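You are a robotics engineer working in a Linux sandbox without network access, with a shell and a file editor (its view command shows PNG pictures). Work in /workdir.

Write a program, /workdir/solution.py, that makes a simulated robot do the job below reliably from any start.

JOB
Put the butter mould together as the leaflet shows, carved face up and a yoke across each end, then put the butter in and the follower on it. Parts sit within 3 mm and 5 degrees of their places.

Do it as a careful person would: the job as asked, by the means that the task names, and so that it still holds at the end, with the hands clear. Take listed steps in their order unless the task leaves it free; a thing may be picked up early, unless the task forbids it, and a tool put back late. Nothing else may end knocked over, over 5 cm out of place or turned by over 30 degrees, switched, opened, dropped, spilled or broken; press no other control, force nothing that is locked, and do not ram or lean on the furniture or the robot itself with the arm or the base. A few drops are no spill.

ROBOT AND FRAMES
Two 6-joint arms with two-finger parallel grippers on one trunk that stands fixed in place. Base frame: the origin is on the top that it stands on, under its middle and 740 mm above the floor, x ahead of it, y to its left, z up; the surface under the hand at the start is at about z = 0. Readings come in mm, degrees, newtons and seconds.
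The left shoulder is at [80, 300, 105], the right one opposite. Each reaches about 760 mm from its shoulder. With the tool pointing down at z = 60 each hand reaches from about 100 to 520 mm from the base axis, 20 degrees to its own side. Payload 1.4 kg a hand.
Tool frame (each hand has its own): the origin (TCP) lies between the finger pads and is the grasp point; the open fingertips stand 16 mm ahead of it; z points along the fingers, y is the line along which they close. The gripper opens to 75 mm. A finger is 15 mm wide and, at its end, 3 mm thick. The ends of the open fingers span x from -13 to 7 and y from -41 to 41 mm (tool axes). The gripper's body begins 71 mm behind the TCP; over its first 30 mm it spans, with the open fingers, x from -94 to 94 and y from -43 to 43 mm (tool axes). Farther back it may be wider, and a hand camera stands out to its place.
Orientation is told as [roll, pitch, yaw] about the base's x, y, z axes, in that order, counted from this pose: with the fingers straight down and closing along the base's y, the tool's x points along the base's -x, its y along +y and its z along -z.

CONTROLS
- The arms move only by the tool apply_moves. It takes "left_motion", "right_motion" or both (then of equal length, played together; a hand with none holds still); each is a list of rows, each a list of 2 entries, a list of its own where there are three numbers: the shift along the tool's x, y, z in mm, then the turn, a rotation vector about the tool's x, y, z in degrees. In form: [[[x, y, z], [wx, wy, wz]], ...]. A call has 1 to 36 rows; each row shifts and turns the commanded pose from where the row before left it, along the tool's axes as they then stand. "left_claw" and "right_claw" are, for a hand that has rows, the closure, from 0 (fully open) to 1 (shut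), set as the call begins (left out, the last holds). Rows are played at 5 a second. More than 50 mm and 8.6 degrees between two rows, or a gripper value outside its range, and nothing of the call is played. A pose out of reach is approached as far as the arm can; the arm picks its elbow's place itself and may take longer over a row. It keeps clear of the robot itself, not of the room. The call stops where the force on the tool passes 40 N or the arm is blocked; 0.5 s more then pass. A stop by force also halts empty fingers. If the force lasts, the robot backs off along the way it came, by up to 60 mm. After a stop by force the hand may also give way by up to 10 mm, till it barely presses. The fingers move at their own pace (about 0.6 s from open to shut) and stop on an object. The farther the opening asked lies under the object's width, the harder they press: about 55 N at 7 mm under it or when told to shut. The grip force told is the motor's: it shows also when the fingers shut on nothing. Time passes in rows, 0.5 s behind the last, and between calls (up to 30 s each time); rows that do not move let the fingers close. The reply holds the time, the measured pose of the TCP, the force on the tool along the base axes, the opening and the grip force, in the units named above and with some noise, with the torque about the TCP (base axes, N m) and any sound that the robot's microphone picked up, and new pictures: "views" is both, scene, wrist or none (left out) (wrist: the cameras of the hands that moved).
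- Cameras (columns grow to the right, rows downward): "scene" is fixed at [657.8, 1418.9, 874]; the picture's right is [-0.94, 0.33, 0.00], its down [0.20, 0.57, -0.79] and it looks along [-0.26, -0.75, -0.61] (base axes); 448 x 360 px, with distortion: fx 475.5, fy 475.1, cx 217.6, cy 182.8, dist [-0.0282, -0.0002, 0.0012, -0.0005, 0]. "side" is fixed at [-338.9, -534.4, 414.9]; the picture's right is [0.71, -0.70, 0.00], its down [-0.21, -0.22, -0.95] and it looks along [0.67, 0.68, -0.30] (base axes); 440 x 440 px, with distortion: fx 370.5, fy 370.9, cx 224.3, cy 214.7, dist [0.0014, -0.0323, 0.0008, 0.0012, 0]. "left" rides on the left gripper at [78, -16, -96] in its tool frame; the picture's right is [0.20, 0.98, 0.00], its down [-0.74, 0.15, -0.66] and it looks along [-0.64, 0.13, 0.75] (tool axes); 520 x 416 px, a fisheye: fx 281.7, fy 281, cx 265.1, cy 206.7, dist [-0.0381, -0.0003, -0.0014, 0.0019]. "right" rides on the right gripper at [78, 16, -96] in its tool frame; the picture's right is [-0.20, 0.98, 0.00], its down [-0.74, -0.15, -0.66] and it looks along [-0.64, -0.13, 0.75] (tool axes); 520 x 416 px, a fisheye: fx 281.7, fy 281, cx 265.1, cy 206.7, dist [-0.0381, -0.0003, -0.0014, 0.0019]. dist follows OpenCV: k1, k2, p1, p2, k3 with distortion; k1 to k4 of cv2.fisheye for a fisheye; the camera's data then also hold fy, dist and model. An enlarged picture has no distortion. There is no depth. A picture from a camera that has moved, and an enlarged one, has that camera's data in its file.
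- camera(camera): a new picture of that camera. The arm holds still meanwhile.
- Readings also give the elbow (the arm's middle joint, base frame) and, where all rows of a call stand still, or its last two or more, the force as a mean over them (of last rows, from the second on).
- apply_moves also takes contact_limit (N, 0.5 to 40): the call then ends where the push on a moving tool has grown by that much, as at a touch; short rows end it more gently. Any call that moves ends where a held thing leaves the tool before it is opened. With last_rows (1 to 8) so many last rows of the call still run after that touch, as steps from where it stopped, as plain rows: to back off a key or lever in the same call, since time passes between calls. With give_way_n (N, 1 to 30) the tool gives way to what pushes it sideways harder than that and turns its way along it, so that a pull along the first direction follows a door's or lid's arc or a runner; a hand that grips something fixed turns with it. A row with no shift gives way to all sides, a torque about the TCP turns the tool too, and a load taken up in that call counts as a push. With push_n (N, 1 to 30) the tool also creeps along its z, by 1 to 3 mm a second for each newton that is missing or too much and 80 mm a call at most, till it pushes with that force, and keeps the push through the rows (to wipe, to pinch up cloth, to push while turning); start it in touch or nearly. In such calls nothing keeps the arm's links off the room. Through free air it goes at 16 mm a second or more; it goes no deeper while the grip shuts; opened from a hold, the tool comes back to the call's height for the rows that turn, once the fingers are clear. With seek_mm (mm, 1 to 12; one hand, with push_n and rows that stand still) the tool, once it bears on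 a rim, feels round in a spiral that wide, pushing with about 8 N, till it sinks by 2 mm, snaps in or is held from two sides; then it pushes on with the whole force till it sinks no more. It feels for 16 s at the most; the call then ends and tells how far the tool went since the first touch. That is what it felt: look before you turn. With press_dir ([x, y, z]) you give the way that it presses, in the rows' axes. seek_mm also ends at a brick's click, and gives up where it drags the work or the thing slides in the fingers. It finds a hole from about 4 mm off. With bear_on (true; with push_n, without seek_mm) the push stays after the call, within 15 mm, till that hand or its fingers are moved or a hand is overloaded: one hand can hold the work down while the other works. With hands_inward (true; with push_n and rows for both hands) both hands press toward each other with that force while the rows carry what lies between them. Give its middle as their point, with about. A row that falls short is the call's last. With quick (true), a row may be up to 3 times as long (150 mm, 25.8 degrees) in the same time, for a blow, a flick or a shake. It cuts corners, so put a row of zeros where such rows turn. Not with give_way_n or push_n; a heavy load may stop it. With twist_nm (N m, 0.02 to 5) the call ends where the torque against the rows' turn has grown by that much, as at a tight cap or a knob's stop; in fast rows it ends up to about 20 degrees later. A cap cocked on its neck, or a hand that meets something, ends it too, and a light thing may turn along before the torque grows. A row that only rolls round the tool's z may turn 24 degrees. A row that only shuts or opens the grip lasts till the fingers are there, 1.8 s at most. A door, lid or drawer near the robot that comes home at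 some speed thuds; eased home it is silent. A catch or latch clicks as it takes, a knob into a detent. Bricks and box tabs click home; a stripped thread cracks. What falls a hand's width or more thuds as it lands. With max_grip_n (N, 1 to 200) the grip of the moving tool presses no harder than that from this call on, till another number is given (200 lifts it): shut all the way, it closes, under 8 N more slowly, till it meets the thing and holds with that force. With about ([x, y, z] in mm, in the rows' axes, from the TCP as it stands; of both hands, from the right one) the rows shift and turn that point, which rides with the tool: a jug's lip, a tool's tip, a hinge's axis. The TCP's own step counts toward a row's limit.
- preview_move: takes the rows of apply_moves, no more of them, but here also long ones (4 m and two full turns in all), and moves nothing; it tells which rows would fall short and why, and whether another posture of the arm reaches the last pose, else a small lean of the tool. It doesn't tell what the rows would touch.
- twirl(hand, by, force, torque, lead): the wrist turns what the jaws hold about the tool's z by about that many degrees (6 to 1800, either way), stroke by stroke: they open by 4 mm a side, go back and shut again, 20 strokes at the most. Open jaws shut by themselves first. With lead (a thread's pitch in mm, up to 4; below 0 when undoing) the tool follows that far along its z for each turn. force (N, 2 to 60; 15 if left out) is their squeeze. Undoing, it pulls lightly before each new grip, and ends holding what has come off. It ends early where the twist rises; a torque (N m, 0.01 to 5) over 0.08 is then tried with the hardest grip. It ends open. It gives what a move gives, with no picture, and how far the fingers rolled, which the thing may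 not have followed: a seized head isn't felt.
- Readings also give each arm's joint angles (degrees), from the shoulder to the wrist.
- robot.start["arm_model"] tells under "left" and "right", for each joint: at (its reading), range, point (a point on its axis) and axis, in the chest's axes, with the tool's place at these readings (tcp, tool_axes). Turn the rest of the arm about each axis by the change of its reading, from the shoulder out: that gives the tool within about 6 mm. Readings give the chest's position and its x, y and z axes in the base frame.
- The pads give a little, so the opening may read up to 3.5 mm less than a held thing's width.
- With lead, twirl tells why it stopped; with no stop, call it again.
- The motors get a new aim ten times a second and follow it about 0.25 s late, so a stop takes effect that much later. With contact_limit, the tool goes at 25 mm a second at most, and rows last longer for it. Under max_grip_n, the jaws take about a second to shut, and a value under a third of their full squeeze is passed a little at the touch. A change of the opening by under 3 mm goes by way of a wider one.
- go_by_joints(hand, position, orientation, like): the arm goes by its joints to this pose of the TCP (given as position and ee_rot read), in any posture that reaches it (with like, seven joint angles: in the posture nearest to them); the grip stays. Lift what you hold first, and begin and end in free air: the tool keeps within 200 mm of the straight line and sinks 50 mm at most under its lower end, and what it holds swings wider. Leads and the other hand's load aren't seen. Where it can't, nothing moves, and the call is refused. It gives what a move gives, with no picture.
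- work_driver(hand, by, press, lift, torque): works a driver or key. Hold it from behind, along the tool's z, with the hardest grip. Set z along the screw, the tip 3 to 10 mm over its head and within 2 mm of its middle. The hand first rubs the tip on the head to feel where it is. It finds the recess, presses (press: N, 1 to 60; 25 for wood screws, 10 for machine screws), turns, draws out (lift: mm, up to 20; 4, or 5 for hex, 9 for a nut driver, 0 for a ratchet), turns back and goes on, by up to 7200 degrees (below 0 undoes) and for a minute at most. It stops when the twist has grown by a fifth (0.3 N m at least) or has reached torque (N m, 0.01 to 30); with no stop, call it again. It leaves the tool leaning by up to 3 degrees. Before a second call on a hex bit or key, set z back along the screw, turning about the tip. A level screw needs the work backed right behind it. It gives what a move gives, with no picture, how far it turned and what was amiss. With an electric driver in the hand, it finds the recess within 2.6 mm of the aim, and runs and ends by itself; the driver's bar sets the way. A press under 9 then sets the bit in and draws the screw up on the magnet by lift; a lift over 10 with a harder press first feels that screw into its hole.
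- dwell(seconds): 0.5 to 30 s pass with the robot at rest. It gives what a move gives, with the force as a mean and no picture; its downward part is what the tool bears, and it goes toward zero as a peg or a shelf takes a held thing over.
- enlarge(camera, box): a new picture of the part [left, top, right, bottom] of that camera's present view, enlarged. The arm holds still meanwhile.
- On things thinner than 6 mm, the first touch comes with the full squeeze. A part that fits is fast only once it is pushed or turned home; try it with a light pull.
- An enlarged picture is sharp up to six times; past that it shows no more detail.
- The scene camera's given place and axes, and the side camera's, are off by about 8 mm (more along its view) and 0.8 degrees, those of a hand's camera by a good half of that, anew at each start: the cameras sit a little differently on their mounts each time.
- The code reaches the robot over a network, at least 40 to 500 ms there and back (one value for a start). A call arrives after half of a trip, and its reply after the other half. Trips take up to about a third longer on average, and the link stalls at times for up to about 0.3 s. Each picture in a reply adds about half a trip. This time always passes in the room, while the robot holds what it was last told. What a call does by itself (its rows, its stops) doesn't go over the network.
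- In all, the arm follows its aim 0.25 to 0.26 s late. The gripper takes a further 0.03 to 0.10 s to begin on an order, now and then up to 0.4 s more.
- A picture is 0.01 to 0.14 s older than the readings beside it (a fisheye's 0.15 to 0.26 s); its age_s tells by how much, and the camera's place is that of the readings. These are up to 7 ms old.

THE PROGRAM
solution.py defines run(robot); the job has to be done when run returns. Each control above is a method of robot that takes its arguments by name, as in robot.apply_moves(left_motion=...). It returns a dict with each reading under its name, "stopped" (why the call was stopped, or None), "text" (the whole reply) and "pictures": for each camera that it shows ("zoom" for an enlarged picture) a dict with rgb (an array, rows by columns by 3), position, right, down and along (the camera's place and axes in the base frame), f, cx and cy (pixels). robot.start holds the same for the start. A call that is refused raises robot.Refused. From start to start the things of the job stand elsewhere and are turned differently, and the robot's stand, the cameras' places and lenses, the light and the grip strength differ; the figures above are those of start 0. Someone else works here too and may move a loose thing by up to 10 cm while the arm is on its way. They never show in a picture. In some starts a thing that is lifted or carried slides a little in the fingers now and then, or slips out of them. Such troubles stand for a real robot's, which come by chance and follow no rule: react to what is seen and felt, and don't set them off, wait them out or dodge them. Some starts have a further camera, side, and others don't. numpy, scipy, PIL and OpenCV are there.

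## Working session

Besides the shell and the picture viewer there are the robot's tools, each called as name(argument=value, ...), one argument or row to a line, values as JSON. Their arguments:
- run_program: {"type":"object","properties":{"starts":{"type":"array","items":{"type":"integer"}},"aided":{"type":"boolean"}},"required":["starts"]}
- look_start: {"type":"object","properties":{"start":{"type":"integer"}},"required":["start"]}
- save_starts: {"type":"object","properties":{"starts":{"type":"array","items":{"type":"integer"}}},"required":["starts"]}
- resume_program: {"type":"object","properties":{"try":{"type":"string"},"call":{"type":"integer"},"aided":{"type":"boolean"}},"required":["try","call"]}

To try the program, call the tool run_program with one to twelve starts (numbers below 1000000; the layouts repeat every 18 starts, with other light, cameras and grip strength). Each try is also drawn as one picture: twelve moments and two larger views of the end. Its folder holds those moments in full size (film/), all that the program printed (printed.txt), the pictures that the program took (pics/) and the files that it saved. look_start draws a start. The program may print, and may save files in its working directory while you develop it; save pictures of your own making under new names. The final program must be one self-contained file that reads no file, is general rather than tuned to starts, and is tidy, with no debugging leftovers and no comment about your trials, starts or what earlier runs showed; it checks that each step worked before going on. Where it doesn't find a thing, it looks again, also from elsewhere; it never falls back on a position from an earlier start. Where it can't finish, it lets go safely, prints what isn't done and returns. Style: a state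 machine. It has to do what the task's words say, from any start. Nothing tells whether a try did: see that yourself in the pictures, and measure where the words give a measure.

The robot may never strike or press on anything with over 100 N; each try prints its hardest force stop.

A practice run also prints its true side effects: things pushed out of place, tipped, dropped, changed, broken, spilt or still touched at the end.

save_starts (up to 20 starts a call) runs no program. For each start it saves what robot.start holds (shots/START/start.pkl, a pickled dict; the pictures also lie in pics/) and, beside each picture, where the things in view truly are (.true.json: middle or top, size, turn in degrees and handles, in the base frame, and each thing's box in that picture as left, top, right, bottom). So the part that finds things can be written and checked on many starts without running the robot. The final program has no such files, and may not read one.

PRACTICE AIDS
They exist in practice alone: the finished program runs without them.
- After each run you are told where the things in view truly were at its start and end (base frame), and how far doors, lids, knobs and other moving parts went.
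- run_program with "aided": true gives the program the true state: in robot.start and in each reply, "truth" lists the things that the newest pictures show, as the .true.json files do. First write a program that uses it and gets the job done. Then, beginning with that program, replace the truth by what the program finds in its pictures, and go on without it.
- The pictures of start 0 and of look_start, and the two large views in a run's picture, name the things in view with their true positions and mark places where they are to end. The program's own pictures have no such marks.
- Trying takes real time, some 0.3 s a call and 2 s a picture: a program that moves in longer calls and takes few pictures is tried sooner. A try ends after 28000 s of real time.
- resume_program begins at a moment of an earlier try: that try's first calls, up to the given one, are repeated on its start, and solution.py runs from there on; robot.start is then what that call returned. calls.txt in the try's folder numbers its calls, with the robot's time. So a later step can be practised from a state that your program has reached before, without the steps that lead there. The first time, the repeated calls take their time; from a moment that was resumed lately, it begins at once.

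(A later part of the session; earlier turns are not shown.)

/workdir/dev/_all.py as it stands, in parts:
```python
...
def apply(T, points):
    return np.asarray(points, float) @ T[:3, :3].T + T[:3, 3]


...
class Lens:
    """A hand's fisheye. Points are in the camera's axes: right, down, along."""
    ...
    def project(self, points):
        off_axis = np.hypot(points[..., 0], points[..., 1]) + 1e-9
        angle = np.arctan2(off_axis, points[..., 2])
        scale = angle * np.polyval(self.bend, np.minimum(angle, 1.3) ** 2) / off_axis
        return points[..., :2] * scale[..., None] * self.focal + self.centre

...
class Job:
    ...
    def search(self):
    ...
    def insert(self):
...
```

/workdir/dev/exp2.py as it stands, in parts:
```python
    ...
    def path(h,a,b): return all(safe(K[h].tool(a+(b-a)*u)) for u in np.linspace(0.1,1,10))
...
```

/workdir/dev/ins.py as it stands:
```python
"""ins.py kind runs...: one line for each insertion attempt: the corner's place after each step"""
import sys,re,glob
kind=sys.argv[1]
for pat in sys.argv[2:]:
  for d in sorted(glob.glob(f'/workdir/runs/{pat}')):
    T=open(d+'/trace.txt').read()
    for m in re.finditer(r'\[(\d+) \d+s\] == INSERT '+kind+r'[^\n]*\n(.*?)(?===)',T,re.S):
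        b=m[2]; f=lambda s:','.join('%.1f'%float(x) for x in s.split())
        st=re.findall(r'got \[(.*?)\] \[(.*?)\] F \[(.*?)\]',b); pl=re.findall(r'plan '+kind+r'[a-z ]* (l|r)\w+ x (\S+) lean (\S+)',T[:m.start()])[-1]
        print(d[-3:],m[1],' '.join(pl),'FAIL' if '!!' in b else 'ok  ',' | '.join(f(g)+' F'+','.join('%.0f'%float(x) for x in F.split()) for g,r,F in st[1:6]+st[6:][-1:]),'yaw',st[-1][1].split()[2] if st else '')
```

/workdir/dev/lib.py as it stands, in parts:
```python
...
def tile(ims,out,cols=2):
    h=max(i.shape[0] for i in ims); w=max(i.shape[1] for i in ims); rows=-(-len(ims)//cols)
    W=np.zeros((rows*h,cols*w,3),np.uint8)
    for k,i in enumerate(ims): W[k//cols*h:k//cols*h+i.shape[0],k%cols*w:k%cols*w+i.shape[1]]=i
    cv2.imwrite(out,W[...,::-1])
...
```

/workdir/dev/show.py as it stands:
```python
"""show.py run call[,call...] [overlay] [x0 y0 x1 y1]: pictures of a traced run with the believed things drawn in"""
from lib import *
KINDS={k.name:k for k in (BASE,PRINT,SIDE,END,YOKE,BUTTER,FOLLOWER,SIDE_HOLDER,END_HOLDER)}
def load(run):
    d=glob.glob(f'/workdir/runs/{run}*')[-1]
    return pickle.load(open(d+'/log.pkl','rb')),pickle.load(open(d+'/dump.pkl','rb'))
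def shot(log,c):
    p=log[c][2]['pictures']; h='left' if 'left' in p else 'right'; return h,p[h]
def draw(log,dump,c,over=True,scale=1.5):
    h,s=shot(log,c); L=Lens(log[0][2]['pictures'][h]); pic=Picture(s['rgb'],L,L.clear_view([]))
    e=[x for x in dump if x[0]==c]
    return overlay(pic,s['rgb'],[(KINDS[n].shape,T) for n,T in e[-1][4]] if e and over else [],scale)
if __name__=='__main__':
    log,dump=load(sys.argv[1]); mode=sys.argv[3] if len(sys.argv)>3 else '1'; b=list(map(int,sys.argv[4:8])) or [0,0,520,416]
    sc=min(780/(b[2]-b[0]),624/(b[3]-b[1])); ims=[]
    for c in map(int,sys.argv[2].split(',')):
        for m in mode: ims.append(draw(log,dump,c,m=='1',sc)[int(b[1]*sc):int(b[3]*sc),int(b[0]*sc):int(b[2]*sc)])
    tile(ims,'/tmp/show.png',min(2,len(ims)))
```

View /tmp/show.png

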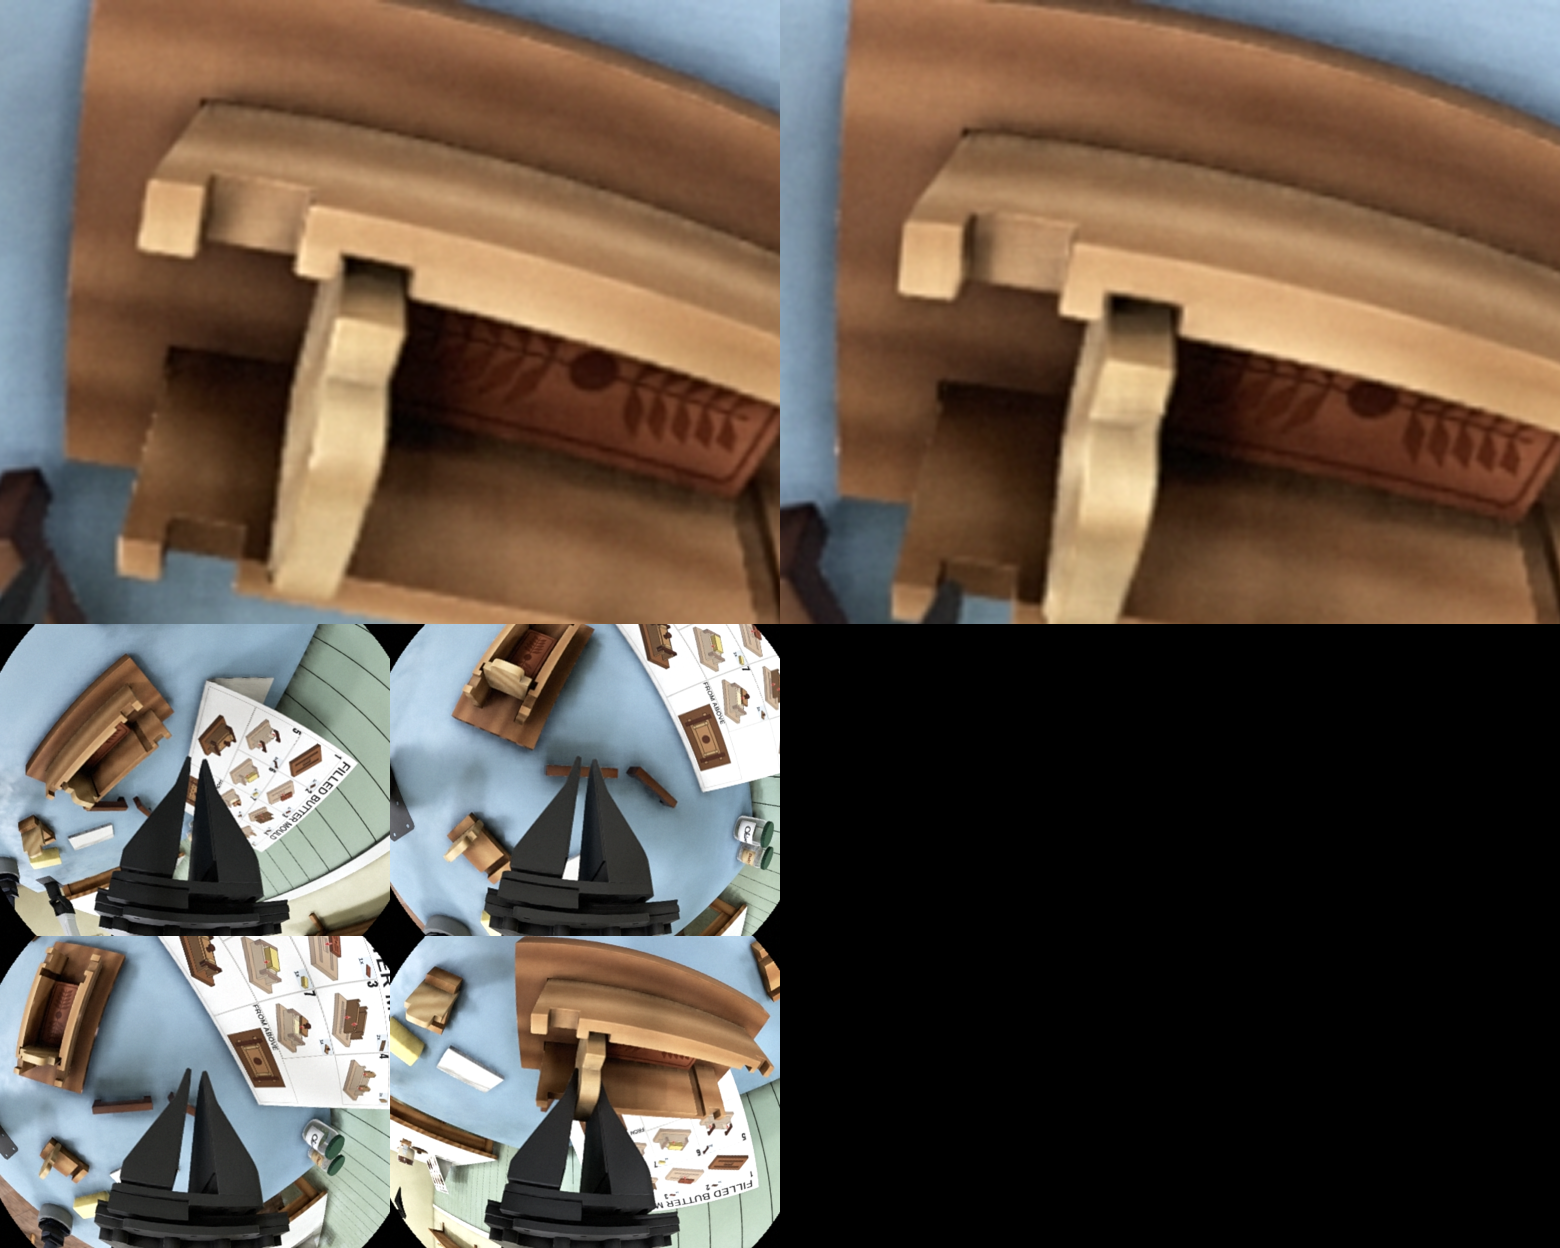

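```bash
cd /workdir; for k in print side end yoke butter follower; do echo "-- $k"; for d in runs/016_start30[0-7]; do grep -h "sits $k" $d/trace.txt | sed 's/  */ /g; s/.*sits [a-z ]*//; s/\[ /[/; s/True/T/; s/False/F/' | uniq | head -5 | tr '\n' ' ' | sed "s/^/${d: -3} /"; echo; done; done | cut -c1-200
```

```text
-- print
300 [-0.3 -0.8 0.6 -2.2 0.4 -0.2] T 
301 [0.3 -0.1 -0.4 0.5 -0.3 0.2] T 
302 [0. 0.4 -1.3 0.7 0.3 -0.1] T 
303 [0.3 -0.1 -0.9 -0.4 -0.2 -0.4] T 
304 [0.2 -0.1 -1.1 -0.3 -0.2 0.2] T 
305 [0.1 0. -0.7 -0. 0.1 0.1] T 
306 [-0.5 -0.9 0.6 -2.8 0.7 -0.2] T 
307 [-0.4 0.6 0.1 1.7 0.6 0.2] T 
-- side
300 [-0.3 -0.3 -0.1 0. -0.3 -0. ] T [-0.3 0. -0.5 0. 0.1 -0.1] T 
301 [0.1 -0. -0.5 -0.1 0.1 -0.1] T [0.4 0.1 -0.3 0.3 -0.1 0. ] T 
302 [0.5 0.2 -0.2 0. 0.1 0.1] T [0.8 0.6 -0.7 0.2 -0.1 -0.1] T 
303 [0.2 0.2 -0.5 -0. 0.2 -0.1] T [0.5 0.6 -0.4 0.4 0.2 0.1] T 
304 [0.5 0.5 -0.6 0.1 0. 0.1] T [-0. -0. -0.7 0. 0.2 0.1] T 
305 [-0.5 0.1 -0.4 0.1 0.1 -0. ] T [-0.7 0.1 -0.4 0.1 -0.1 -0.2] T 
306 [0.2 -0.1 -0.5 -0. 0.1 -0.2] T [-0.6 0.2 -0.4 -0. -0.1 -0. ] T 
307 [0.7 -0. -1. -0. 0.2 0. ] T [0.6 -0.2 -0.4 0. -0.2 -0. ] T 
-- end
300 [-0.7 -0.1 2. 0.1 0.3 -0.5] T [0.6 -0.1 0.6 -0.2 0.1 -0.1] T 
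301 [0. -0.2 0.3 -0.1 0.3 -0.4] T [-2.6 0.1 1.8 -0. -2.6 -1.2] F [-7.8 -1. 4.5 -0.2 -1.2 -0.9] F [0.7 0.2 0.5 -0.1 0.3 -0.6] T 
302 [-0.5 0.4 0.1 0. -0.8 -0.2] T [0.4 -0.2 1. -0. -0.3 -0.4] T 
303 [-0.8 0.9 1.2 0.4 0.2 0.9] T [0.7 0. 0.5 0.1 0.3 -0. ] T 
304 [0.8 0.2 0.2 0.2 0.4 0.5] T [-1.2 0.2 1.8 0.1 0.5 -0.5] T 
305 [0.8 -0.6 1.3 -0.2 -0. -1.2] T [-0.3 0. 0.3 -0.1 -0.4 -0.5] T 
306 [0.1 0.8 3.9 0.9 0. -1.5] F [1. 0.9 5.3 0.7 -0.1 -1.4] F [1. -0.5 4.4 0.5 0.3 -1. ] F 
307 [0.7 -0.1 1. -0. 0. 0.3] T [-0.5 0.4 0.4 0.2 -0.3 0.1] T 
-- yoke
300 [-0.8 0.4 -0.8 -0.1 0. 0. ] T [0.5 -0.4 0.1 -0.7 0.1 0.9] T 
301 [-0.2 0.2 -0.1 0.6 0.4 0.1] T [0.2 1.5 3. -2.7 0.5 -0.3] F [1.5 1.7 1.6 -15. -2.4 -2.1] F [6.4 -0.6 -5. 2.9 3.1 2.3] F [3.9 2.6 -3.4 1.7 2.7 -0.1] F 
302 [-0.1 0. -0.5 -0.2 -1. -0.1] T [-0. 0.4 -0.5 0.3 0.6 0. ] T 
303 [0.5 -0.3 -0.2 -0.3 1. -0.4] T [0.2 -0.3 -0.4 -1. -0.5 0.3] T 
304 [0.2 0.5 -0.3 1. 0.7 0.1] T [0.1 0.2 -0.4 -0.3 0.2 -0.3] T 
305 [0.2 -0.3 0.1 -1.2 -0.1 0.2] T [-0.7 -0.1 0.2 -0. -0.1 0.3] T 

307 [-0.3 0.9 -0.9 0.3 -0.3 0.7] T [-1. -0.8 2. -0.1 3.5 1.8] T 
-- butter
300 [-0.9 0.4 -3.5 -0.8 0.4 0.1] F [-1.6 0.3 -3.1 -0.9 0.1 0.1] F [-3.1 -4.2 -0.4 3.5 -0.2 -0. ] F [-3.9 -0. 0.3 2. -0.1 0. ] F [0.7 0.6 -0.6 -1.8 -2.1 -0.8] T 
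301 [-3.6 7.4 5.2 -0.3 4.9 -6.7] F [-5.7 8.6 8.9 -0.5 11.8 -7.1] F [-3.7 5.5 1.9 -5.4 2.3 -1.6] F [5.3 0.9 13.8 -0.3 -14.8 -1.3] F [5.3 0.9 13.7 -0.3 -16. -1.1] F 
302 [0. 0.9 -4. -0.2 -0.1 0.3] F [0.3 0.9 -4.2 -0.1 -0.3 0.2] F [0.7 -2.7 0.3 1.1 -0.2 0.5] F [-3. -0.8 -0.3 -0.3 0.9 0.1] T 
303 [-2.1 1. 0.7 -1. 1. -0.2] T 
304 [-1.3 1.9 -1.4 -0.5 0.5 0.1] T 
305 [2.3 0.5 -1.7 -1.5 -0. 0.1] T 

307 [1.6 -2. 6. -1.1 -0.8 1. ] F [-2.8 1.5 -1. -0.3 -0.1 -0.2] F [-0.7 0.9 -2.8 -1. 1.9 0.2] F [-3.3 -0.6 -3.1 -0.7 1.4 0.2] F [-4.3 -0.6 -1.9 -0.4 1.3 0.6] F 
-- follower
300 [1.5 -0.6 0.6 0.5 -0.1 0.4] T 
301 [-0.5 1.3 0.8 1. -0.1 0. ] T 
302 [1.4 -1.5 -0.4 -0. -0.1 -0.2] T 
303 [0.9 1.2 -0.3 1. -0.3 0.1] T 
304 [-0.6 -0.1 -0.5 0. 0.5 0.4] T 
305 [0.5 0.7 0.4 -0.7 -0. 0.2] T 
```

```bash
cd /workdir; python3 dev/ins.py end '01[0-6]*' | grep FAIL | awk '{print $1,$2,$3,$4,$5,$(NF-3),$(NF-2)}' | tr '\n' ';'; echo; grep -n "INSPECT\|track butter\|sits butter" runs/016_start302/trace.txt | tail -14 | sed 's/  */ /g' | cut -c1-150; grep -n "INSPECT\|track yoke\|sits yoke" runs/016_start307/trace.txt | sed 's/  */ /g' | cut -c1-150 | tail -22
```

```text
108 118 l 0 21 -6.3,-0.1,51.8 F4,1,15;108 128 l 0 21 -5.1,0.2,49.4 F2,0,12;108 138 l 0 21 -4.3,-0.2,47.3 F2,1,9;108 148 l 0 21 -4.4,1.6,41.1 F4,-1,17;108 159 l 0 21 0 21;110 125 l 0 21 -5.1,-0.5,50.9 F2,2,23;113 121 r 0 0 1.9,-0.1,50.8 F-0,2,25;113 131 r 0 0 1.6,-1.0,51.4 F-0,1,26;302 126 r 0 28 -5.8,-3.8,53.4 F1,-1,8;
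320:[226 456s] track butter True s4.9 q0.88 [-3.4 -8. -0.1 0. 0.3 0.6]
327:[231 472s] track butter True s1.9 q0.79 [ 0.6 -0.2 1.1 0.4 -0.4 0.4] q0.79 [ 0.7 -0.3 1.1 0.3 -0.5 0.2]
330:[232 473s] track butter True s0.7 q0.78 [ 0.2 -0.1 0.3 -0. -0.1 -0.1] q0.78 [ 0.2 -0.3 0.3 -0.1 -0.4 -0.2]
352:[252 499s] == INSPECT butter
353:[253 501s] track butter True s1.7 q0.94 [-1.9 1.8 -2.4 0.1 0.7 0.1]
354:[254 504s] track butter True s2.0 q0.98 [ 2.2 -1.6 -1.7 0.4 -1. 0.2]
355:[254 504s] sits butter [ 0. 0.9 -4. -0.2 -0.1 0.3] False
356:[255 507s] track butter True s0.3 q0.97 [ 0.2 0.3 -0. 0.3 -0.4 -0.1]
357:[255 507s] sits butter [ 0.3 0.9 -4.2 -0.1 -0.3 0.2] False
358:[256 513s] track butter None s0.0
359:[257 517s] track butter True s1.6 q0.86 [ 1. -3.4 1.1 0.8 -0.5 0.4]
363:[257 517s] sits butter [ 0.7 -2.7 0.3 1.1 -0.2 0.5] False
399:[265 550s] sits butter [-3. -0.8 -0.3 -0.3 0.9 0.1] True
428:[286 601s] == INSPECT follower
44:[27 69s] == INSPECT print block
82:[53 117s] == INSPECT side board
121:[80 165s] == INSPECT side board
163:[110 222s] == INSPECT end board
208:[143 280s] == INSPECT end board
223:[151 304s] track yoke True s1.6 q0.87 [ 0. 2.6 0.7 2.3 0. -0.5]
226:[152 306s] track yoke True s0.9 q0.88 [ 0. 0.7 -0.1 0.7 -0.1 0.3]
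243:[167 328s] == INSPECT yoke
244:[168 329s] track yoke True s0.7 q0.89 [ 0.2 0.5 -1.5 -0.5 -0.7 0.7]
245:[169 334s] track yoke True s1.0 q0.80 [-0.8 1. -0.3 1.8 -0.4 0. ]
246:[169 334s] sits yoke [-0.3 0.9 -0.9 0.3 -0.3 0.7] True
259:[178 364s] track yoke True s4.0 q0.68 [ 0. 5.4 1.7 -1.3 0.6 -4.9] q0.67 [ 1.1 5.2 2.5 -0.3 0.9 -5.1]
262:[179 365s] track yoke True s7.5 q0.51 [ 0.7 -0.4 0.1 0.1 -0.1 0.1] q0.71 [-2.4 1.9 -8.6 2.5 -7.5 -0.7]
280:[195 388s] == INSPECT yoke
281:[196 390s] track yoke True s1.1 q0.72 [-0.1 -0.7 0.4 -1.2 2. 1.5] q0.79 [-5.3 -0.8 3.6 -0. 7. 2.5]
282:[197 393s] track yoke True s2.7 q0.81 [-3.1 -0.6 3.1 1.2 3.9 0.8]
283:[197 393s] sits yoke [-1. -0.8 2. -0.1 3.5 1.8] True
321:[231 446s] == INSPECT butter
```

```bash
cd /workdir; awk '/^\[126 .*INSERT/,/INSPECT/' runs/016_start302/trace.txt | sed 's/  */ /g; s/glide want//; s/ [0-9]*s\]//' | cut -c1-120
```

```text
[126 == INSERT end board
[127 track base True s2.1 q0.80 [-0.7 0.8 1.3 0.1 0.5 0.1] q0.86 [-0.7 0.9 1.4 0.2 0.5 0.1]
[127 track end board True s0.8 q0.63 [-0.9 0.1 0.9 -0. 0.2 -0.3] q0.67 [-1.8 0.2 1.7 -0.1 0.3 -0.4]
[128 settle want [-2. -2.5 66. ] got [-1.1 -0.8 63. ] [9.5 4.8 0.7] F [-0.6 -2.4 1.1]
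[129  [-2. -2.5 53.5] got [-2.4 -1.6 55. ] [10. 5.1 0.5] F [-0.8 -1.4 1.2]
[130  [ 1.4 -3.2 53.5] got [ 1.4 -4.9 55.4] [10.5 5.1 0.7] F [-0.1 -0.6 -0.1]
[131  [ 1. -1.3 53.5] got [-1.1 -3.3 55.7] [10.4 5.2 0.3] F [ 0.5 -1.8 0.3]
[132  [ 2.7 -0.7 53.5] got [ 1.6 -4. 55.4] [10.5 5.1 0.4] F [-0.6 -0.9 0.6]
[133  [ 2.2 0.5 53.5] got [ 1.7 -1.5 56.2] [10.5 0.3 0. ] F [ 1.2 2.1 -1.3]
[134  [ 1.1 -0.3 53.5] got [ 1.1 -1.7 56.1] [10.3 0.1 -0.1] F [ 1.4 2.5 -1.5]
[135  [ 0.6 3.5 53.5] got [ 0.1 -0.4 56.1] [11. 0.1 -0.3] F [-0. -3.2 1.9]
[136  [ 1. 5.3 53.5] got [-0.1 -0.4 56. ] [11.2 0.3 -0.2] F [-0.6 -2. 2.2]
[137  [ 1.4 7.1 53.5] got [-0.2 1.8 55. ] [11.1 0.2 -0.1] F [-1. -2.5 0.8]
[138  [ 1.4 7.1 53.5] got [ 1. 4. 56.] [0.9 0.2 0. ] F [ 1.4 2.7 -1.5]
[139  [ 1. 5.5 53.5] got [ 0. 2.2 56.6] [ 0.8 0.2 -0. ] F [ 2.1 3.3 -2.2]
[140  [ 1. 4.5 51.5] got [-0.3 3. 55. ] [ 0.2 0.6 -0. ] F [-0.4 -0.2 6. ]
[141  [ 0.6 0.9 45.7] got [-2.4 2.4 53.3] [ 0. 1.1 -0.1] F [ 0.5 3.3 12. ]
[142  [ 1.2 -1.6 51.3] got [-2.1 -6. 55. ] [ 0.8 1. -0.8] F [-1.4 -2.3 3.1]
[143  [-0. -0. 45.7] got [-6. -4.3 53.3] [ 1.2 1.5 -0.3] F [ 0.7 -0.9 10. ]
[144  [ 1.6 -2. 51.6] got [-2.3 -5.2 54.9] [ 0.7 1. -0.6] F [-2.7 -2.9 2.6]
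[145  [-0. -0. 45.7] got [-5.8 -3.8 53.4] [ 1.1 1.6 -0.4] F [ 0.9 -1.2 8. ]
[145 !! Setback the end board did not go in
[145 == RECOVER end board
[146  [-5.9 -3.8 66.2] got [-7.3 -8.5 68.7] [ 2.1 1.7 -0.4] F [ 1.5 3. -2.3]
[146 == CARRY end board
[147 track base True s1.0 q0.85 [-0.7 -0.7 0.9 -0.4 0.3 0.2]
[147 track end board True s1.1 q0.76 [-1. 0.4 0.4 0.3 0.7 -0. ] q0.75 [-3. 0.6 3.8 -0.1 -1.3 -0.3]
[147 == INSERT end board
[148 track base True s0.7 q0.83 [ 0. -0.1 0.5 -0.1 0.2 0.2]
[148 track end board True s0.7 q0.73 [-0.7 0.3 0.3 0.2 0.3 -0.1] q0.72 [-1.3 0.3 1.1 0.1 -0.1 -0.2]
[149 settle want [-2. -2.5 66. ] got [-0.8 -5.5 70. ] [10.7 4.8 -0.5] F [ 0.4 -0.5 -0.6]
[150  [-2. -2.5 53.5] got [-2.8 -1.2 53.3] [ 9.8 5.1 -0.4] F [-0.5 1. -0.3]
[151  [ 1.6 -3.6 53.5] got [ 3.8 -4.7 54.4] [10. 4.9 -0.5] F [-1. 1.5 -0.3]
[152  [-0.6 -1.8 53.5] got [ 1.3 -5.9 54.4] [10.5 4.7 -0.2] F [ 0.9 -1.2 2.4]
[153  [-0.8 0.8 53.5] got [ 2.6 -2.9 54.1] [11. 4.4 -0.4] F [-0.4 -0.4 -1.8]
[154  [-2.1 1.1 53.5] got [-3.6 -0.2 51.1] [10. 0.3 0.2] F [ 1.4 -2.4 0.7]
[155  [ 1.1 -0.8 53.5] got [ 2.3 -1.5 54. ] [10.2 -0.2 -0.2] F [-1. 1.7 -0.3]
[156  [-0.3 3. 53.5] got [ 1.5 1.5 52.8] [10.3 -0.3 -0.1] F [ 0.5 -3.2 1.1]
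[157  [-1.1 3.4 53.5] got [ 0.4 1. 53.1] [10.4 -0.3 0.1] F [ 0.6 -2.6 1.3]
[158  [-1.1 4.1 53.5] got [ 1.2 1.7 53.2] [10.5 -0.4 -0. ] F [ 1. -2.8 2.2]
[159  [-1.1 4.1 53.5] got [-0.9 1. 53.8] [0.6 0. 0.1] F [-1.7 2.4 -1.3]
[160  [ 0.1 4.9 53.5] got [ 1.6 2.9 52.9] [ 0.6 0. -0.3] F [ 0.5 -2.2 1.4]
[161  [-0.8 4.3 53.5] got [-1.1 1.3 52.9] [0.6 0. 0. ] F [-0.7 1.5 -0.9]
[162  [ 0.5 3.9 51.5] got [ 1.4 2.9 50.8] [ 0.3 0.1 -0.3] F [-0.2 0.6 -0.2]
[163  [-0.3 0.7 42. ] got [-0.9 0.8 40.6] [-0. 0.3 0. ] F [0.2 0.7 0.1]
[164  [ 0.2 0.1 33.1] got [-1. 0.9 32.4] [-0.3 0.3 0.1] F [ 0.9 0. -0.1]
[165  [ 0.5 -0.4 24.2] got [-0.5 0.6 23.5] [-0.4 0.1 0. ] F [ 0. -2.4 0.4]
[166  [ 0.2 -0.2 15.3] got [-1. 0.9 14.6] [-0.6 0.1 0.1] F [ 1.7 -2.2 -0.5]
[167  [ 0.5 -0.5 6.4] got [-0.4 1.9 3.1] [-0.7 0.1 -0.1] F [ 2. -1.6 0.6]
[168  [ 0.4 -1. -2.5] got [-1. 1.6 -1.1] [-0.5 0. 0.1] F [ 0.3 -0.4 9.6]
[168 == RELEASE end board
[169  [-1. 1.6 -1.1] got [-0.7 1.4 -0.7] [-0.6 0. 0.1] F [-1.3 2.2 2.1]
[170 grip (24,) w 24.4 N 0.0
[171 glide err [2.4 1.1 0.2] [ 0.6 -0.2 -0.2] w 24.4
[171 == INSPECT end board
```

```bash
cd /workdir; grep -n "yoke" runs/016_start301/trace.txt | grep -v "== \(CALI\|APPR\|RECOV\)" | sed -n '14,62p' | sed 's/  */ /g; s/ [0-9]*s\]//; s/^[0-9]*://' | cut -c1-130
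```

```text
[175 plan yoke right x 0 lean 21 seat 0 cost 2.6 [ 504.8 -114.2 -0.2]
[179 track yoke True s3.6 q0.96 [-3.4 2.9 -0.4 2.9 0.9 -0.3]
[179 == GRIP yoke
[180 track yoke True s4.2 q0.88 [ 0.7 1.4 -1.4 3.7 -0.6 -0.1]
[183 == CARRY yoke
[184 track yoke False s0.0 q0.79 [ 0.5 -0.2 -0.3 -0.5 1.1 -0.9] q0.80 [ 0.3 -0.3 0.7 -0.2 2.2 -0.7]
[184 !! Setback the yoke is not in the hand as it should be
[185 == CARRY yoke
[186 track yoke False s0.0 q0.59 [ 0.4 -0.3 1.4 -0.3 2.6 -0.8] q0.61 [ 6.9 0.4 -1.8 -0.1 -5.3 -2.4]
[186 !! Setback the yoke is not in the hand as it should be
[187 == CARRY yoke
[188 track yoke False s0.0 q0.86 [ 0.2 -0.8 2.8 -0.1 3.4 -0.1]
[188 !! Setback the yoke is not in the hand as it should be
[189 == CARRY yoke
[190 track yoke False s0.0 q0.57 [-0.5 1.6 -1.6 0.6 1.8 -2.7] q0.57 [-0.6 1.7 -1.6 0.6 1.8 -2.8]
[190 !! Setback the yoke is not in the hand as it should be
[191 == CARRY yoke
[192 track yoke False s0.0 q0.84 [ 0.4 -0.9 3. -0.3 3.3 -0.2]
[192 !! Setback the yoke is not in the hand as it should be
[193 == CARRY yoke
[193 == SET_DOWN yoke
[194 track yoke True s2.6 q0.72 [-0. 3.6 0.4 6.9 2.5 -0.5] q0.72 [-0. 3.6 0.4 7. 2.5 -0.5]
[195 == RELEASE yoke
[198 plan yoke left x 0 lean 7 seat 0 cost 1.8 [332.7 -12.7 -1.3]
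[200 == GRIP yoke
[201 track yoke True s4.4 q0.92 [-0.9 -1.9 -0.5 -3.6 1.2 0.2]
[204 == CARRY yoke
[205 track yoke True s3.1 q0.89 [ 2.3 0.8 1.5 0.3 0.6 -0.4]
[205 == INSERT yoke
[206 track yoke True s1.6 q0.86 [ 1.1 0.3 1.3 0. 0. -0. ]
[221 == RELEASE yoke
[224 == INSPECT yoke
[225 track yoke True s2.2 q0.53 [ 1.6 1.3 5.7 -3.4 -0.3 -0.4] q0.57 [-4.8 1.5 7.9 -3.8 -0.5 -0.3]
[226 track yoke True s0.9 q0.52 [ 0.3 -0.4 0.2 -2.5 -0.7 0.4] q0.47 [ 0.4 -0.9 -2.4 5.5 -0.8 2.8]
[226 sits yoke [ 0.2 1.5 3. -2.7 0.5 -0.3] False
[227 track yoke True s6.9 q0.44 [ 2.1 -0.8 0.9 -0.4 -0.8 0.1] q0.73 [ 5.9 -6.6 -9. -19.3 -5. -4.2]
[227 sits yoke [ 1.5 1.7 1.6 -15. -2.4 -2.1] False
[228 track yoke True s4.3 q0.54 [ 7.1 -0.7 -5.3 3. 2.8 2. ] q0.55 [ 6.9 -0.8 -3.8 5.2 4.1 2.8]
[229 track yoke None s0.0
[229 sits yoke [ 6.4 -0.6 -5. 2.9 3.1 2.3] False
[237 plan yoke left x 44 lean 7 seat 0 cost 6.4 [191.6 125.1 51.4]
[252 sits yoke [ 3.9 2.6 -3.4 1.7 2.7 -0.1] False
[252 plan yoke right x 44 lean 28 seat 0 cost 7.0 [190.5 123.5 53. ]
[254 track yoke True s4.6 q0.49 [ 1.8 -0.3 1.9 -0.2 -1. -0.6] q0.63 [-8.4 -0.7 10.9 -6. 0.2 -0.6]
[254 == GRIP yoke
[258 !! Setback the fingers did not close on the yoke
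[260 sits yoke [ 1.9 1. 5.4 -4.9 7.5 -1.3] False
[265 plan yoke left x -44 lean 14 seat 0 cost 4.8 [192.6 121.6 61.8]
[272 == GRIP yoke
```

```bash
cd /workdir; awk '/^\[205 .*INSERT/,/INSPECT/' runs/016_start301/trace.txt | sed 's/  */ /g; s/glide want//; s/ [0-9]*s\]//' | cut -c1-120 | tail -19; cd dev; timeout 100 python3 show.py 016_start301 184,225,226,227 1 100 0 420 256
```

```text
[208  [ 3.5 -2.5 19. ] got [ 3.8 -1.8 19.1] [9. 3.8 0.3] F [-0.4 0.4 -0.1]
[209  [ 0. -2.5 19. ] got [-1.2 -2. 19. ] [9.1 3.8 0.3] F [ 0.6 -0.5 -0.7]
[210  [ 1.1 -2.9 19. ] got [ 0.7 -2.7 18.8] [9.1 4. 0.7] F [-0.8 -0.3 0.8]
[211  [ 0. -2.9 19. ] got [-2. -2.3 19.7] [ 9.2 -0.1 0.3] F [ 0.8 0.9 -0.7]
[212  [ 1.8 -2.9 4. ] got [ 0.1 -3.4 3.3] [9.3 0.3 0.6] F [-1.3 1.1 0.1]
[213  [1.6 2.7 4. ] got [-0.2 -0.6 3.3] [10.1 0.4 -0.1] F [-1.6 -1. 0.5]
[214  [1.8 4.7 4. ] got [0.1 0.4 3.7] [10.3 0.4 -0.2] F [-0.7 -1.9 0.5]
[215  [1.7 5.9 4. ] got [0.1 0.9 3.9] [10.6 0.3 -0. ] F [ 0.3 -2.1 -0.5]
[216  [1.6 6.7 4. ] got [0.4 1.2 4.5] [10.7 0.3 -0. ] F [-0.8 -2.5 0.3]
[217  [1.6 6.7 4. ] got [-0.7 3.5 4.9] [1.2 0.6 0. ] F [ 1. -0.3 3.9]
[218  [2.2 5.5 4. ] got [-0.3 3.2 4.8] [ 0.7 0.7 -0.1] F [-2. -0.9 7.2]
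[219  [2.5 4.5 4. ] got [-0.3 3.2 4.8] [ 0.6 0.7 -0.2] F [-0.2 1. 5.6]
[220  [2.7 2.4 2. ] got [0.3 3.1 4.1] [ 0. 0.7 -0.2] F [-1.5 1.8 18.7]
[221  [ 1.3 -0.2 -2.5] got [1. 3. 1.7] [-0.7 0.2 -0.1] F [-1.2 1.9 24.9]
[221 == RELEASE yoke
[222  [1. 3. 1.7] got [-0.4 2.6 3.8] [-0.6 0.6 -0.2] F [ 0.5 0. 19.4]
[223 grip (19,) w 19.0 N 0.0
[224 glide err [ 0.9 -1.5 1.2] [-0.2 -0.3 -0.1] w 19.0
[224 == INSPECT yoke
```

View /tmp/show.png

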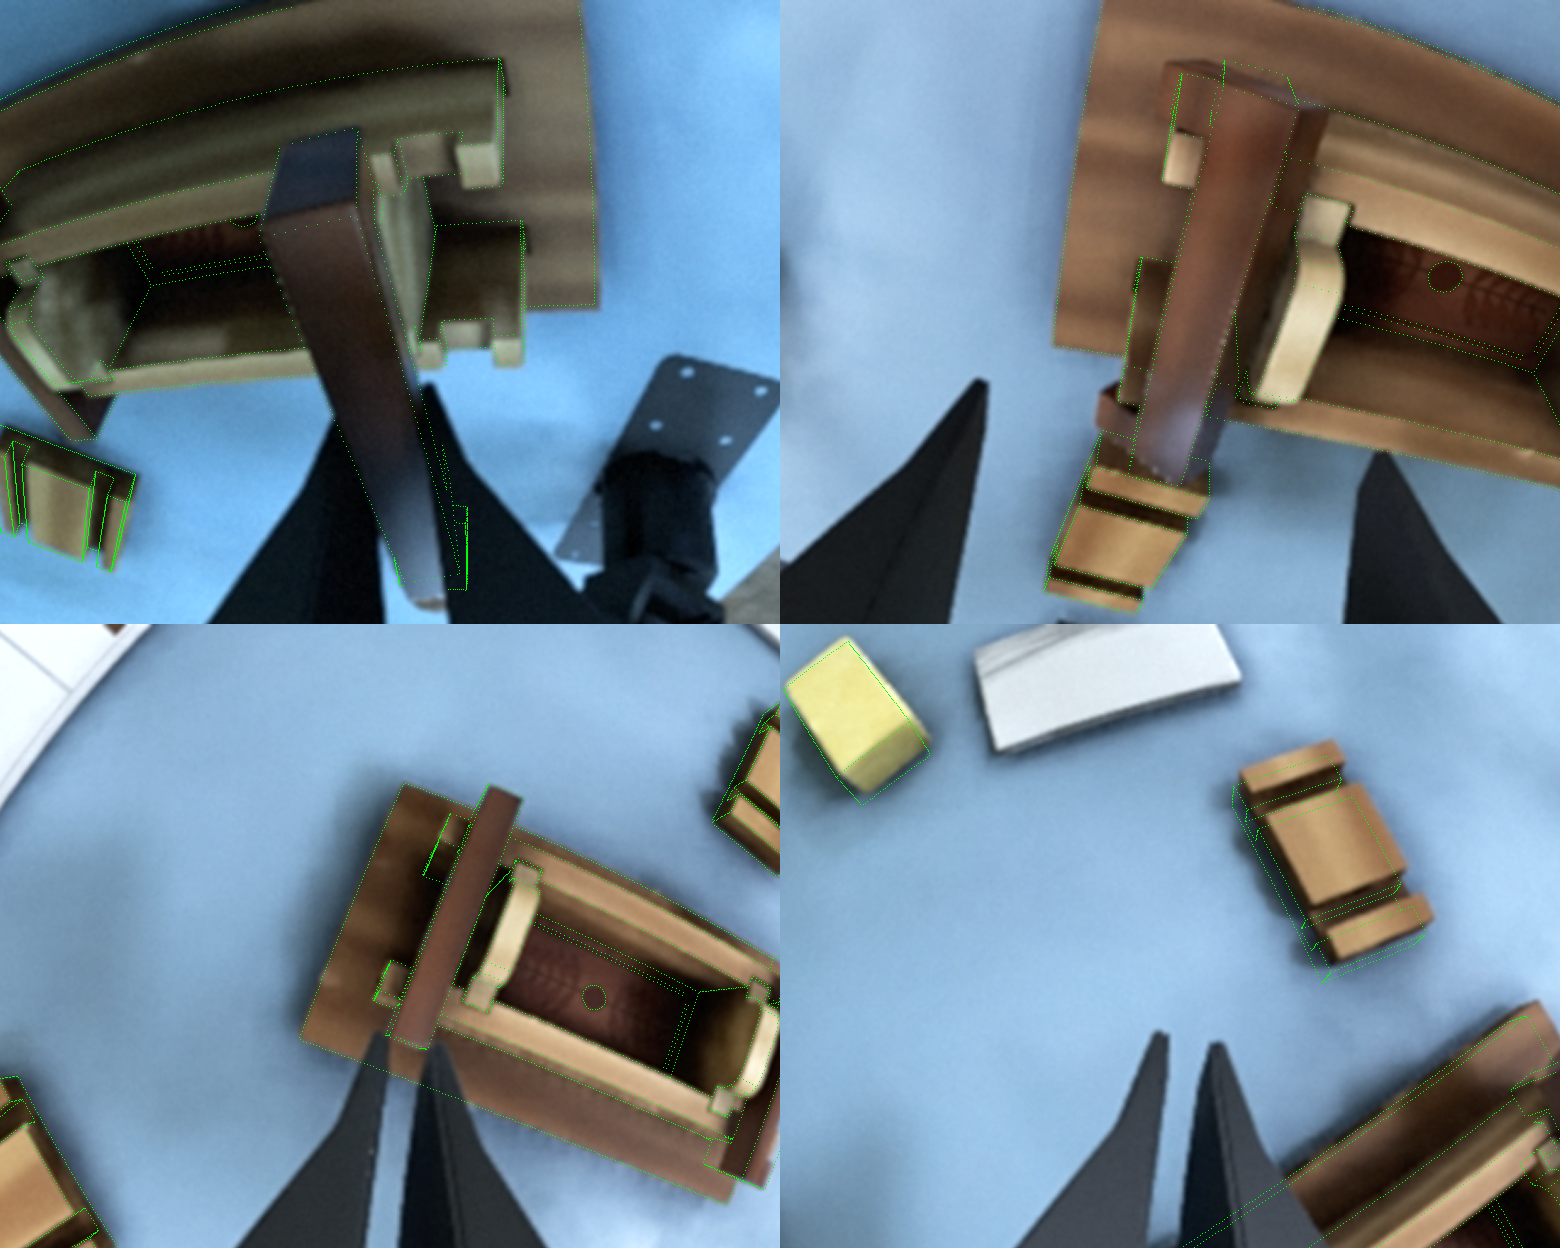

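```bash
cd /workdir; for s in 301 307 300; do grep -A9 "INSPECT butter" runs/016_start$s/trace.txt | grep "track butter" | head -4| sed 's/  */ /g' | cut -c1-120; done; python3 - <<'E'
import sys; sys.path.insert(0,'dev')
from show import *
log,dump=load('016_start300')
import re
for l in open('/workdir/runs/016_start300/trace.txt'):
    if re.search('found base|track base False|DRAG|!!|STOPPED',l): print(l[:150].rstrip())
E
awk '/INSERT butter/,/RECOVER/' runs/016_start300/trace.txt | head -26 | sed 's/  */ /g; s/glide want//; s/ [0-9]*s\]//' | cut -c1-120
```

```text
[422 797s] track butter True s1.1 q0.66 [-1.9 -0.7 -1.2 -0.3 0.7 -0.4] q0.68 [-10.1 -0.6 1.9 -0.2 -5.1 -0.4]
[423 803s] track butter True s9.8 q0.45 [-0.3 0.7 2.4 0.2 -0.4 -0.2] q0.71 [-4.4 6.6 10.2 -0. 5.9 -5.8]
[424 806s] track butter True s3.7 q0.93 [-2.9 -1.1 5.3 -0.7 8.1 1.2]
[425 809s] track butter None s0.0
[232 447s] track butter True s1.4 q0.77 [ 1.4 1.5 1.8 -0.5 -0.9 0.2] q0.75 [-6.1 -1.6 0.7 -1.1 -1.7 -1.8]
[233 451s] track butter True s4.8 q0.89 [-1.4 -3.2 5.1 -1. 0.9 0.4]
[234 455s] track butter True s6.5 q0.78 [ 2.3 -2. 0. -3.2 1.1 -1.1] q0.99 [-4.3 3.7 -7.2 1.4 0.9 -1.3]
[235 458s] track butter True s1.3 q0.94 [ 0.8 2. 2.1 -0.6 1.5 -0. ]
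[321 600s] track butter True s2.0 q0.96 [-0.1 0.8 -4.5 -0.7 0.8 0.2]
[322 604s] track butter True s0.1 q0.99 [ 0.1 0.2 0. 0.4 -0. -0. ]
[323 607s] track butter True s1.1 q0.98 [-1.4 -0.2 0.5 -0.1 -0.3 -0.1]
[324 611s] track butter True s3.1 q0.61 [ 0.3 -1.5 1.1 0.5 0.3 0.6] q0.86 [-3.3 -3.8 1.5 3.6 -0.8 0.4]
[2 15s]   found base [389.6  58.8   0. ] -4 tilt 0
[217 411s] !! Setback the yoke did not go in
[279 526s] !! Setback the butter did not go in
[354 616s] plan butter left x 1 lean 11 seat None cost 0.2 [399.1  53.9  34.5] DRAG [381.7 -44.6   0.2]
[355 626s] == DRAG butter
[358 638s]   STOPPED stopped in row 26 (left hand): the force on the tool passed its limit at 42 N (the readings are from after the stop); the command
[358 638s] !! Setback the left arm was stopped: stopped in row 26 (left hand): the force on the tool passed its limit at 42 N (the readings are from a
[362 647s]   track base False s0.0 q0.08 [-0.3  0.1 -0.3 -0.1 -0.  -0.2] q0.18 [-3.2 -3.4  0.3  0.   0.1  4.7]
[362 647s] !! Setback there is no way to take the butter to its place
[365 655s]   found base [395.2  -7.5  -0. ] 0 tilt 0
[257 == INSERT butter
[258 track base True s1.7 q0.80 [-0.7 -1. -0.3 -0. -0.1 -0.1] q0.83 [-0.9 -1.1 -0.3 -0.1 -0.1 -0.1]
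[258 track butter True s0.3 q0.73 [-0.1 -0. 0.1 -0. 0. 0. ] q0.72 [-0.1 -0. 0.1 -0. 0.1 0. ]
[259 settle want [-1. -1.5 68. ] got [-2.2 -2.5 71.3] [ 4.2 2.4 -0.9] F [ 0.6 -0.1 -1.4]
[260  [-1. -1.5 55.5] got [-0. -0.8 55.7] [ 3.9 1.8 -0.7] F [ 0.2 -0.1 -0.1]
[261  [-0.5 -1.7 55.5] got [-0.6 -1.9 55.1] [ 4. 1.9 -0.5] F [-0.4 1.1 -1.3]
[262  [ 0.3 -1. 55.5] got [-0.4 -2.4 55.8] [ 4.1 2. -0.5] F [-1.2 -0. -1.7]
[263  [ 0.9 -0. 55.5] got [-0.4 -2.1 56.4] [ 4.3 2.1 -0.5] F [-1.9 -1.3 -1.3]
[264  [ 1.5 0.7 55.5] got [-1.3 -0.9 56.3] [4.4 0.6 0.1] F [ 1.3 0.5 -1.8]
[265  [ 2.5 0.2 40.5] got [-1.7 -2.6 41.8] [ 4.8 0.9 -0.1] F [-1.7 -0.9 0.3]
[266  [ 3.7 3.1 40.5] got [-2.4 0.5 42.5] [4.9 1.1 0.2] F [-2. -1.5 -2.1]
[267  [ 5.7 2.9 40.5] got [-0.9 -1.1 42.6] [4.8 1.2 0. ] F [-3.9 -0.2 -2. ]
[268  [ 6.3 4.2 40.5] got [-1.1 1.5 43.1] [4.9 1.4 0.3] F [-2.3 -1.7 -0.2]
[269  [ 6.2 3.2 40.5] got [-0.2 0.1 43.5] [4.8 1.3 0.1] F [-0.9 0.4 -2.4]
[270  [ 6.2 3.2 40.5] got [ 0.3 -0.6 43. ] [ 1. 1.4 -0.2] F [-1.4 0.2 -2.1]
[271  [ 5.9 4.2 40.5] got [-1. 1.7 43.1] [0.9 1.4 0.2] F [-1.3 -0.4 -0.7]
[272  [ 6.2 3.2 40.5] got [ 0.2 -0.1 41.9] [ 0.7 1.3 -0.1] F [-0.1 1.4 -1.5]
[273  [ 6.2 2.9 38.5] got [ 0.5 0.3 39.4] [ 0.4 1.2 -0.1] F [-1.9 -0.3 -0.6]
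[274  [ 3.1 1.3 32. ] got [-0.7 3.2 32. ] [0. 0.8 0.4] F [ 0.6 0.3 -0.2]
[275  [ 1.9 -0.7 23.5] got [-3.2 -0.2 26.5] [-0.2 1.2 0.2] F [1. 0.5 3.7]
[276  [ 0.7 -0.3 24.9] got [-5.2 1.6 27.3] [ 0.3 1.4 -0.8] F [-0.9 -0.9 1.4]
[277  [ 0. 0. 23.5] got [-6.1 1. 26.7] [ 0.3 1.5 -0.3] F [3.5 2.3 1.5]
[278  [ 1.1 -0.7 25.5] got [-4.6 -0.3 28. ] [ 0. 1. -0.6] F [-2.7 -1.5 0.7]
[279  [ 0. 0. 23.5] got [-7.2 0.1 26.6] [-0. 1.4 0. ] F [3.7 0.4 2.7]
[279 !! Setback the butter did not go in
[279 == RECOVER butter
```

```bash
cd /workdir/dev; cat > /tmp/v.py <<'E'
import sys; sys.path.insert(0,'/workdir/dev')
from show import *
ims=[]
for r,cs in (('016_start301',(422,423,424)),('016_start307',(232,233,234)),('016_start300',(321,322,323))):
    log,dump=load(r)
    for c in cs:
        T=[T for n,T in [x for x in dump if x[0]==c][-1][4] if n=='butter'][0]; h,s=shot(log,c); u,v=Lens(log[0][2]['pictures'][h]).project(apply(T,[(0,0,36)]))[0]
        u,v=int(np.clip(u,130,390)),int(np.clip(v,100,316)); ims.append(draw(log,dump,c,True,2)[2*v-200:2*v+200,2*u-260:2*u+260])
tile(ims,'/tmp/show.png',3)
E
timeout 200 python3 /tmp/v.py
```

```text
(no output)
```

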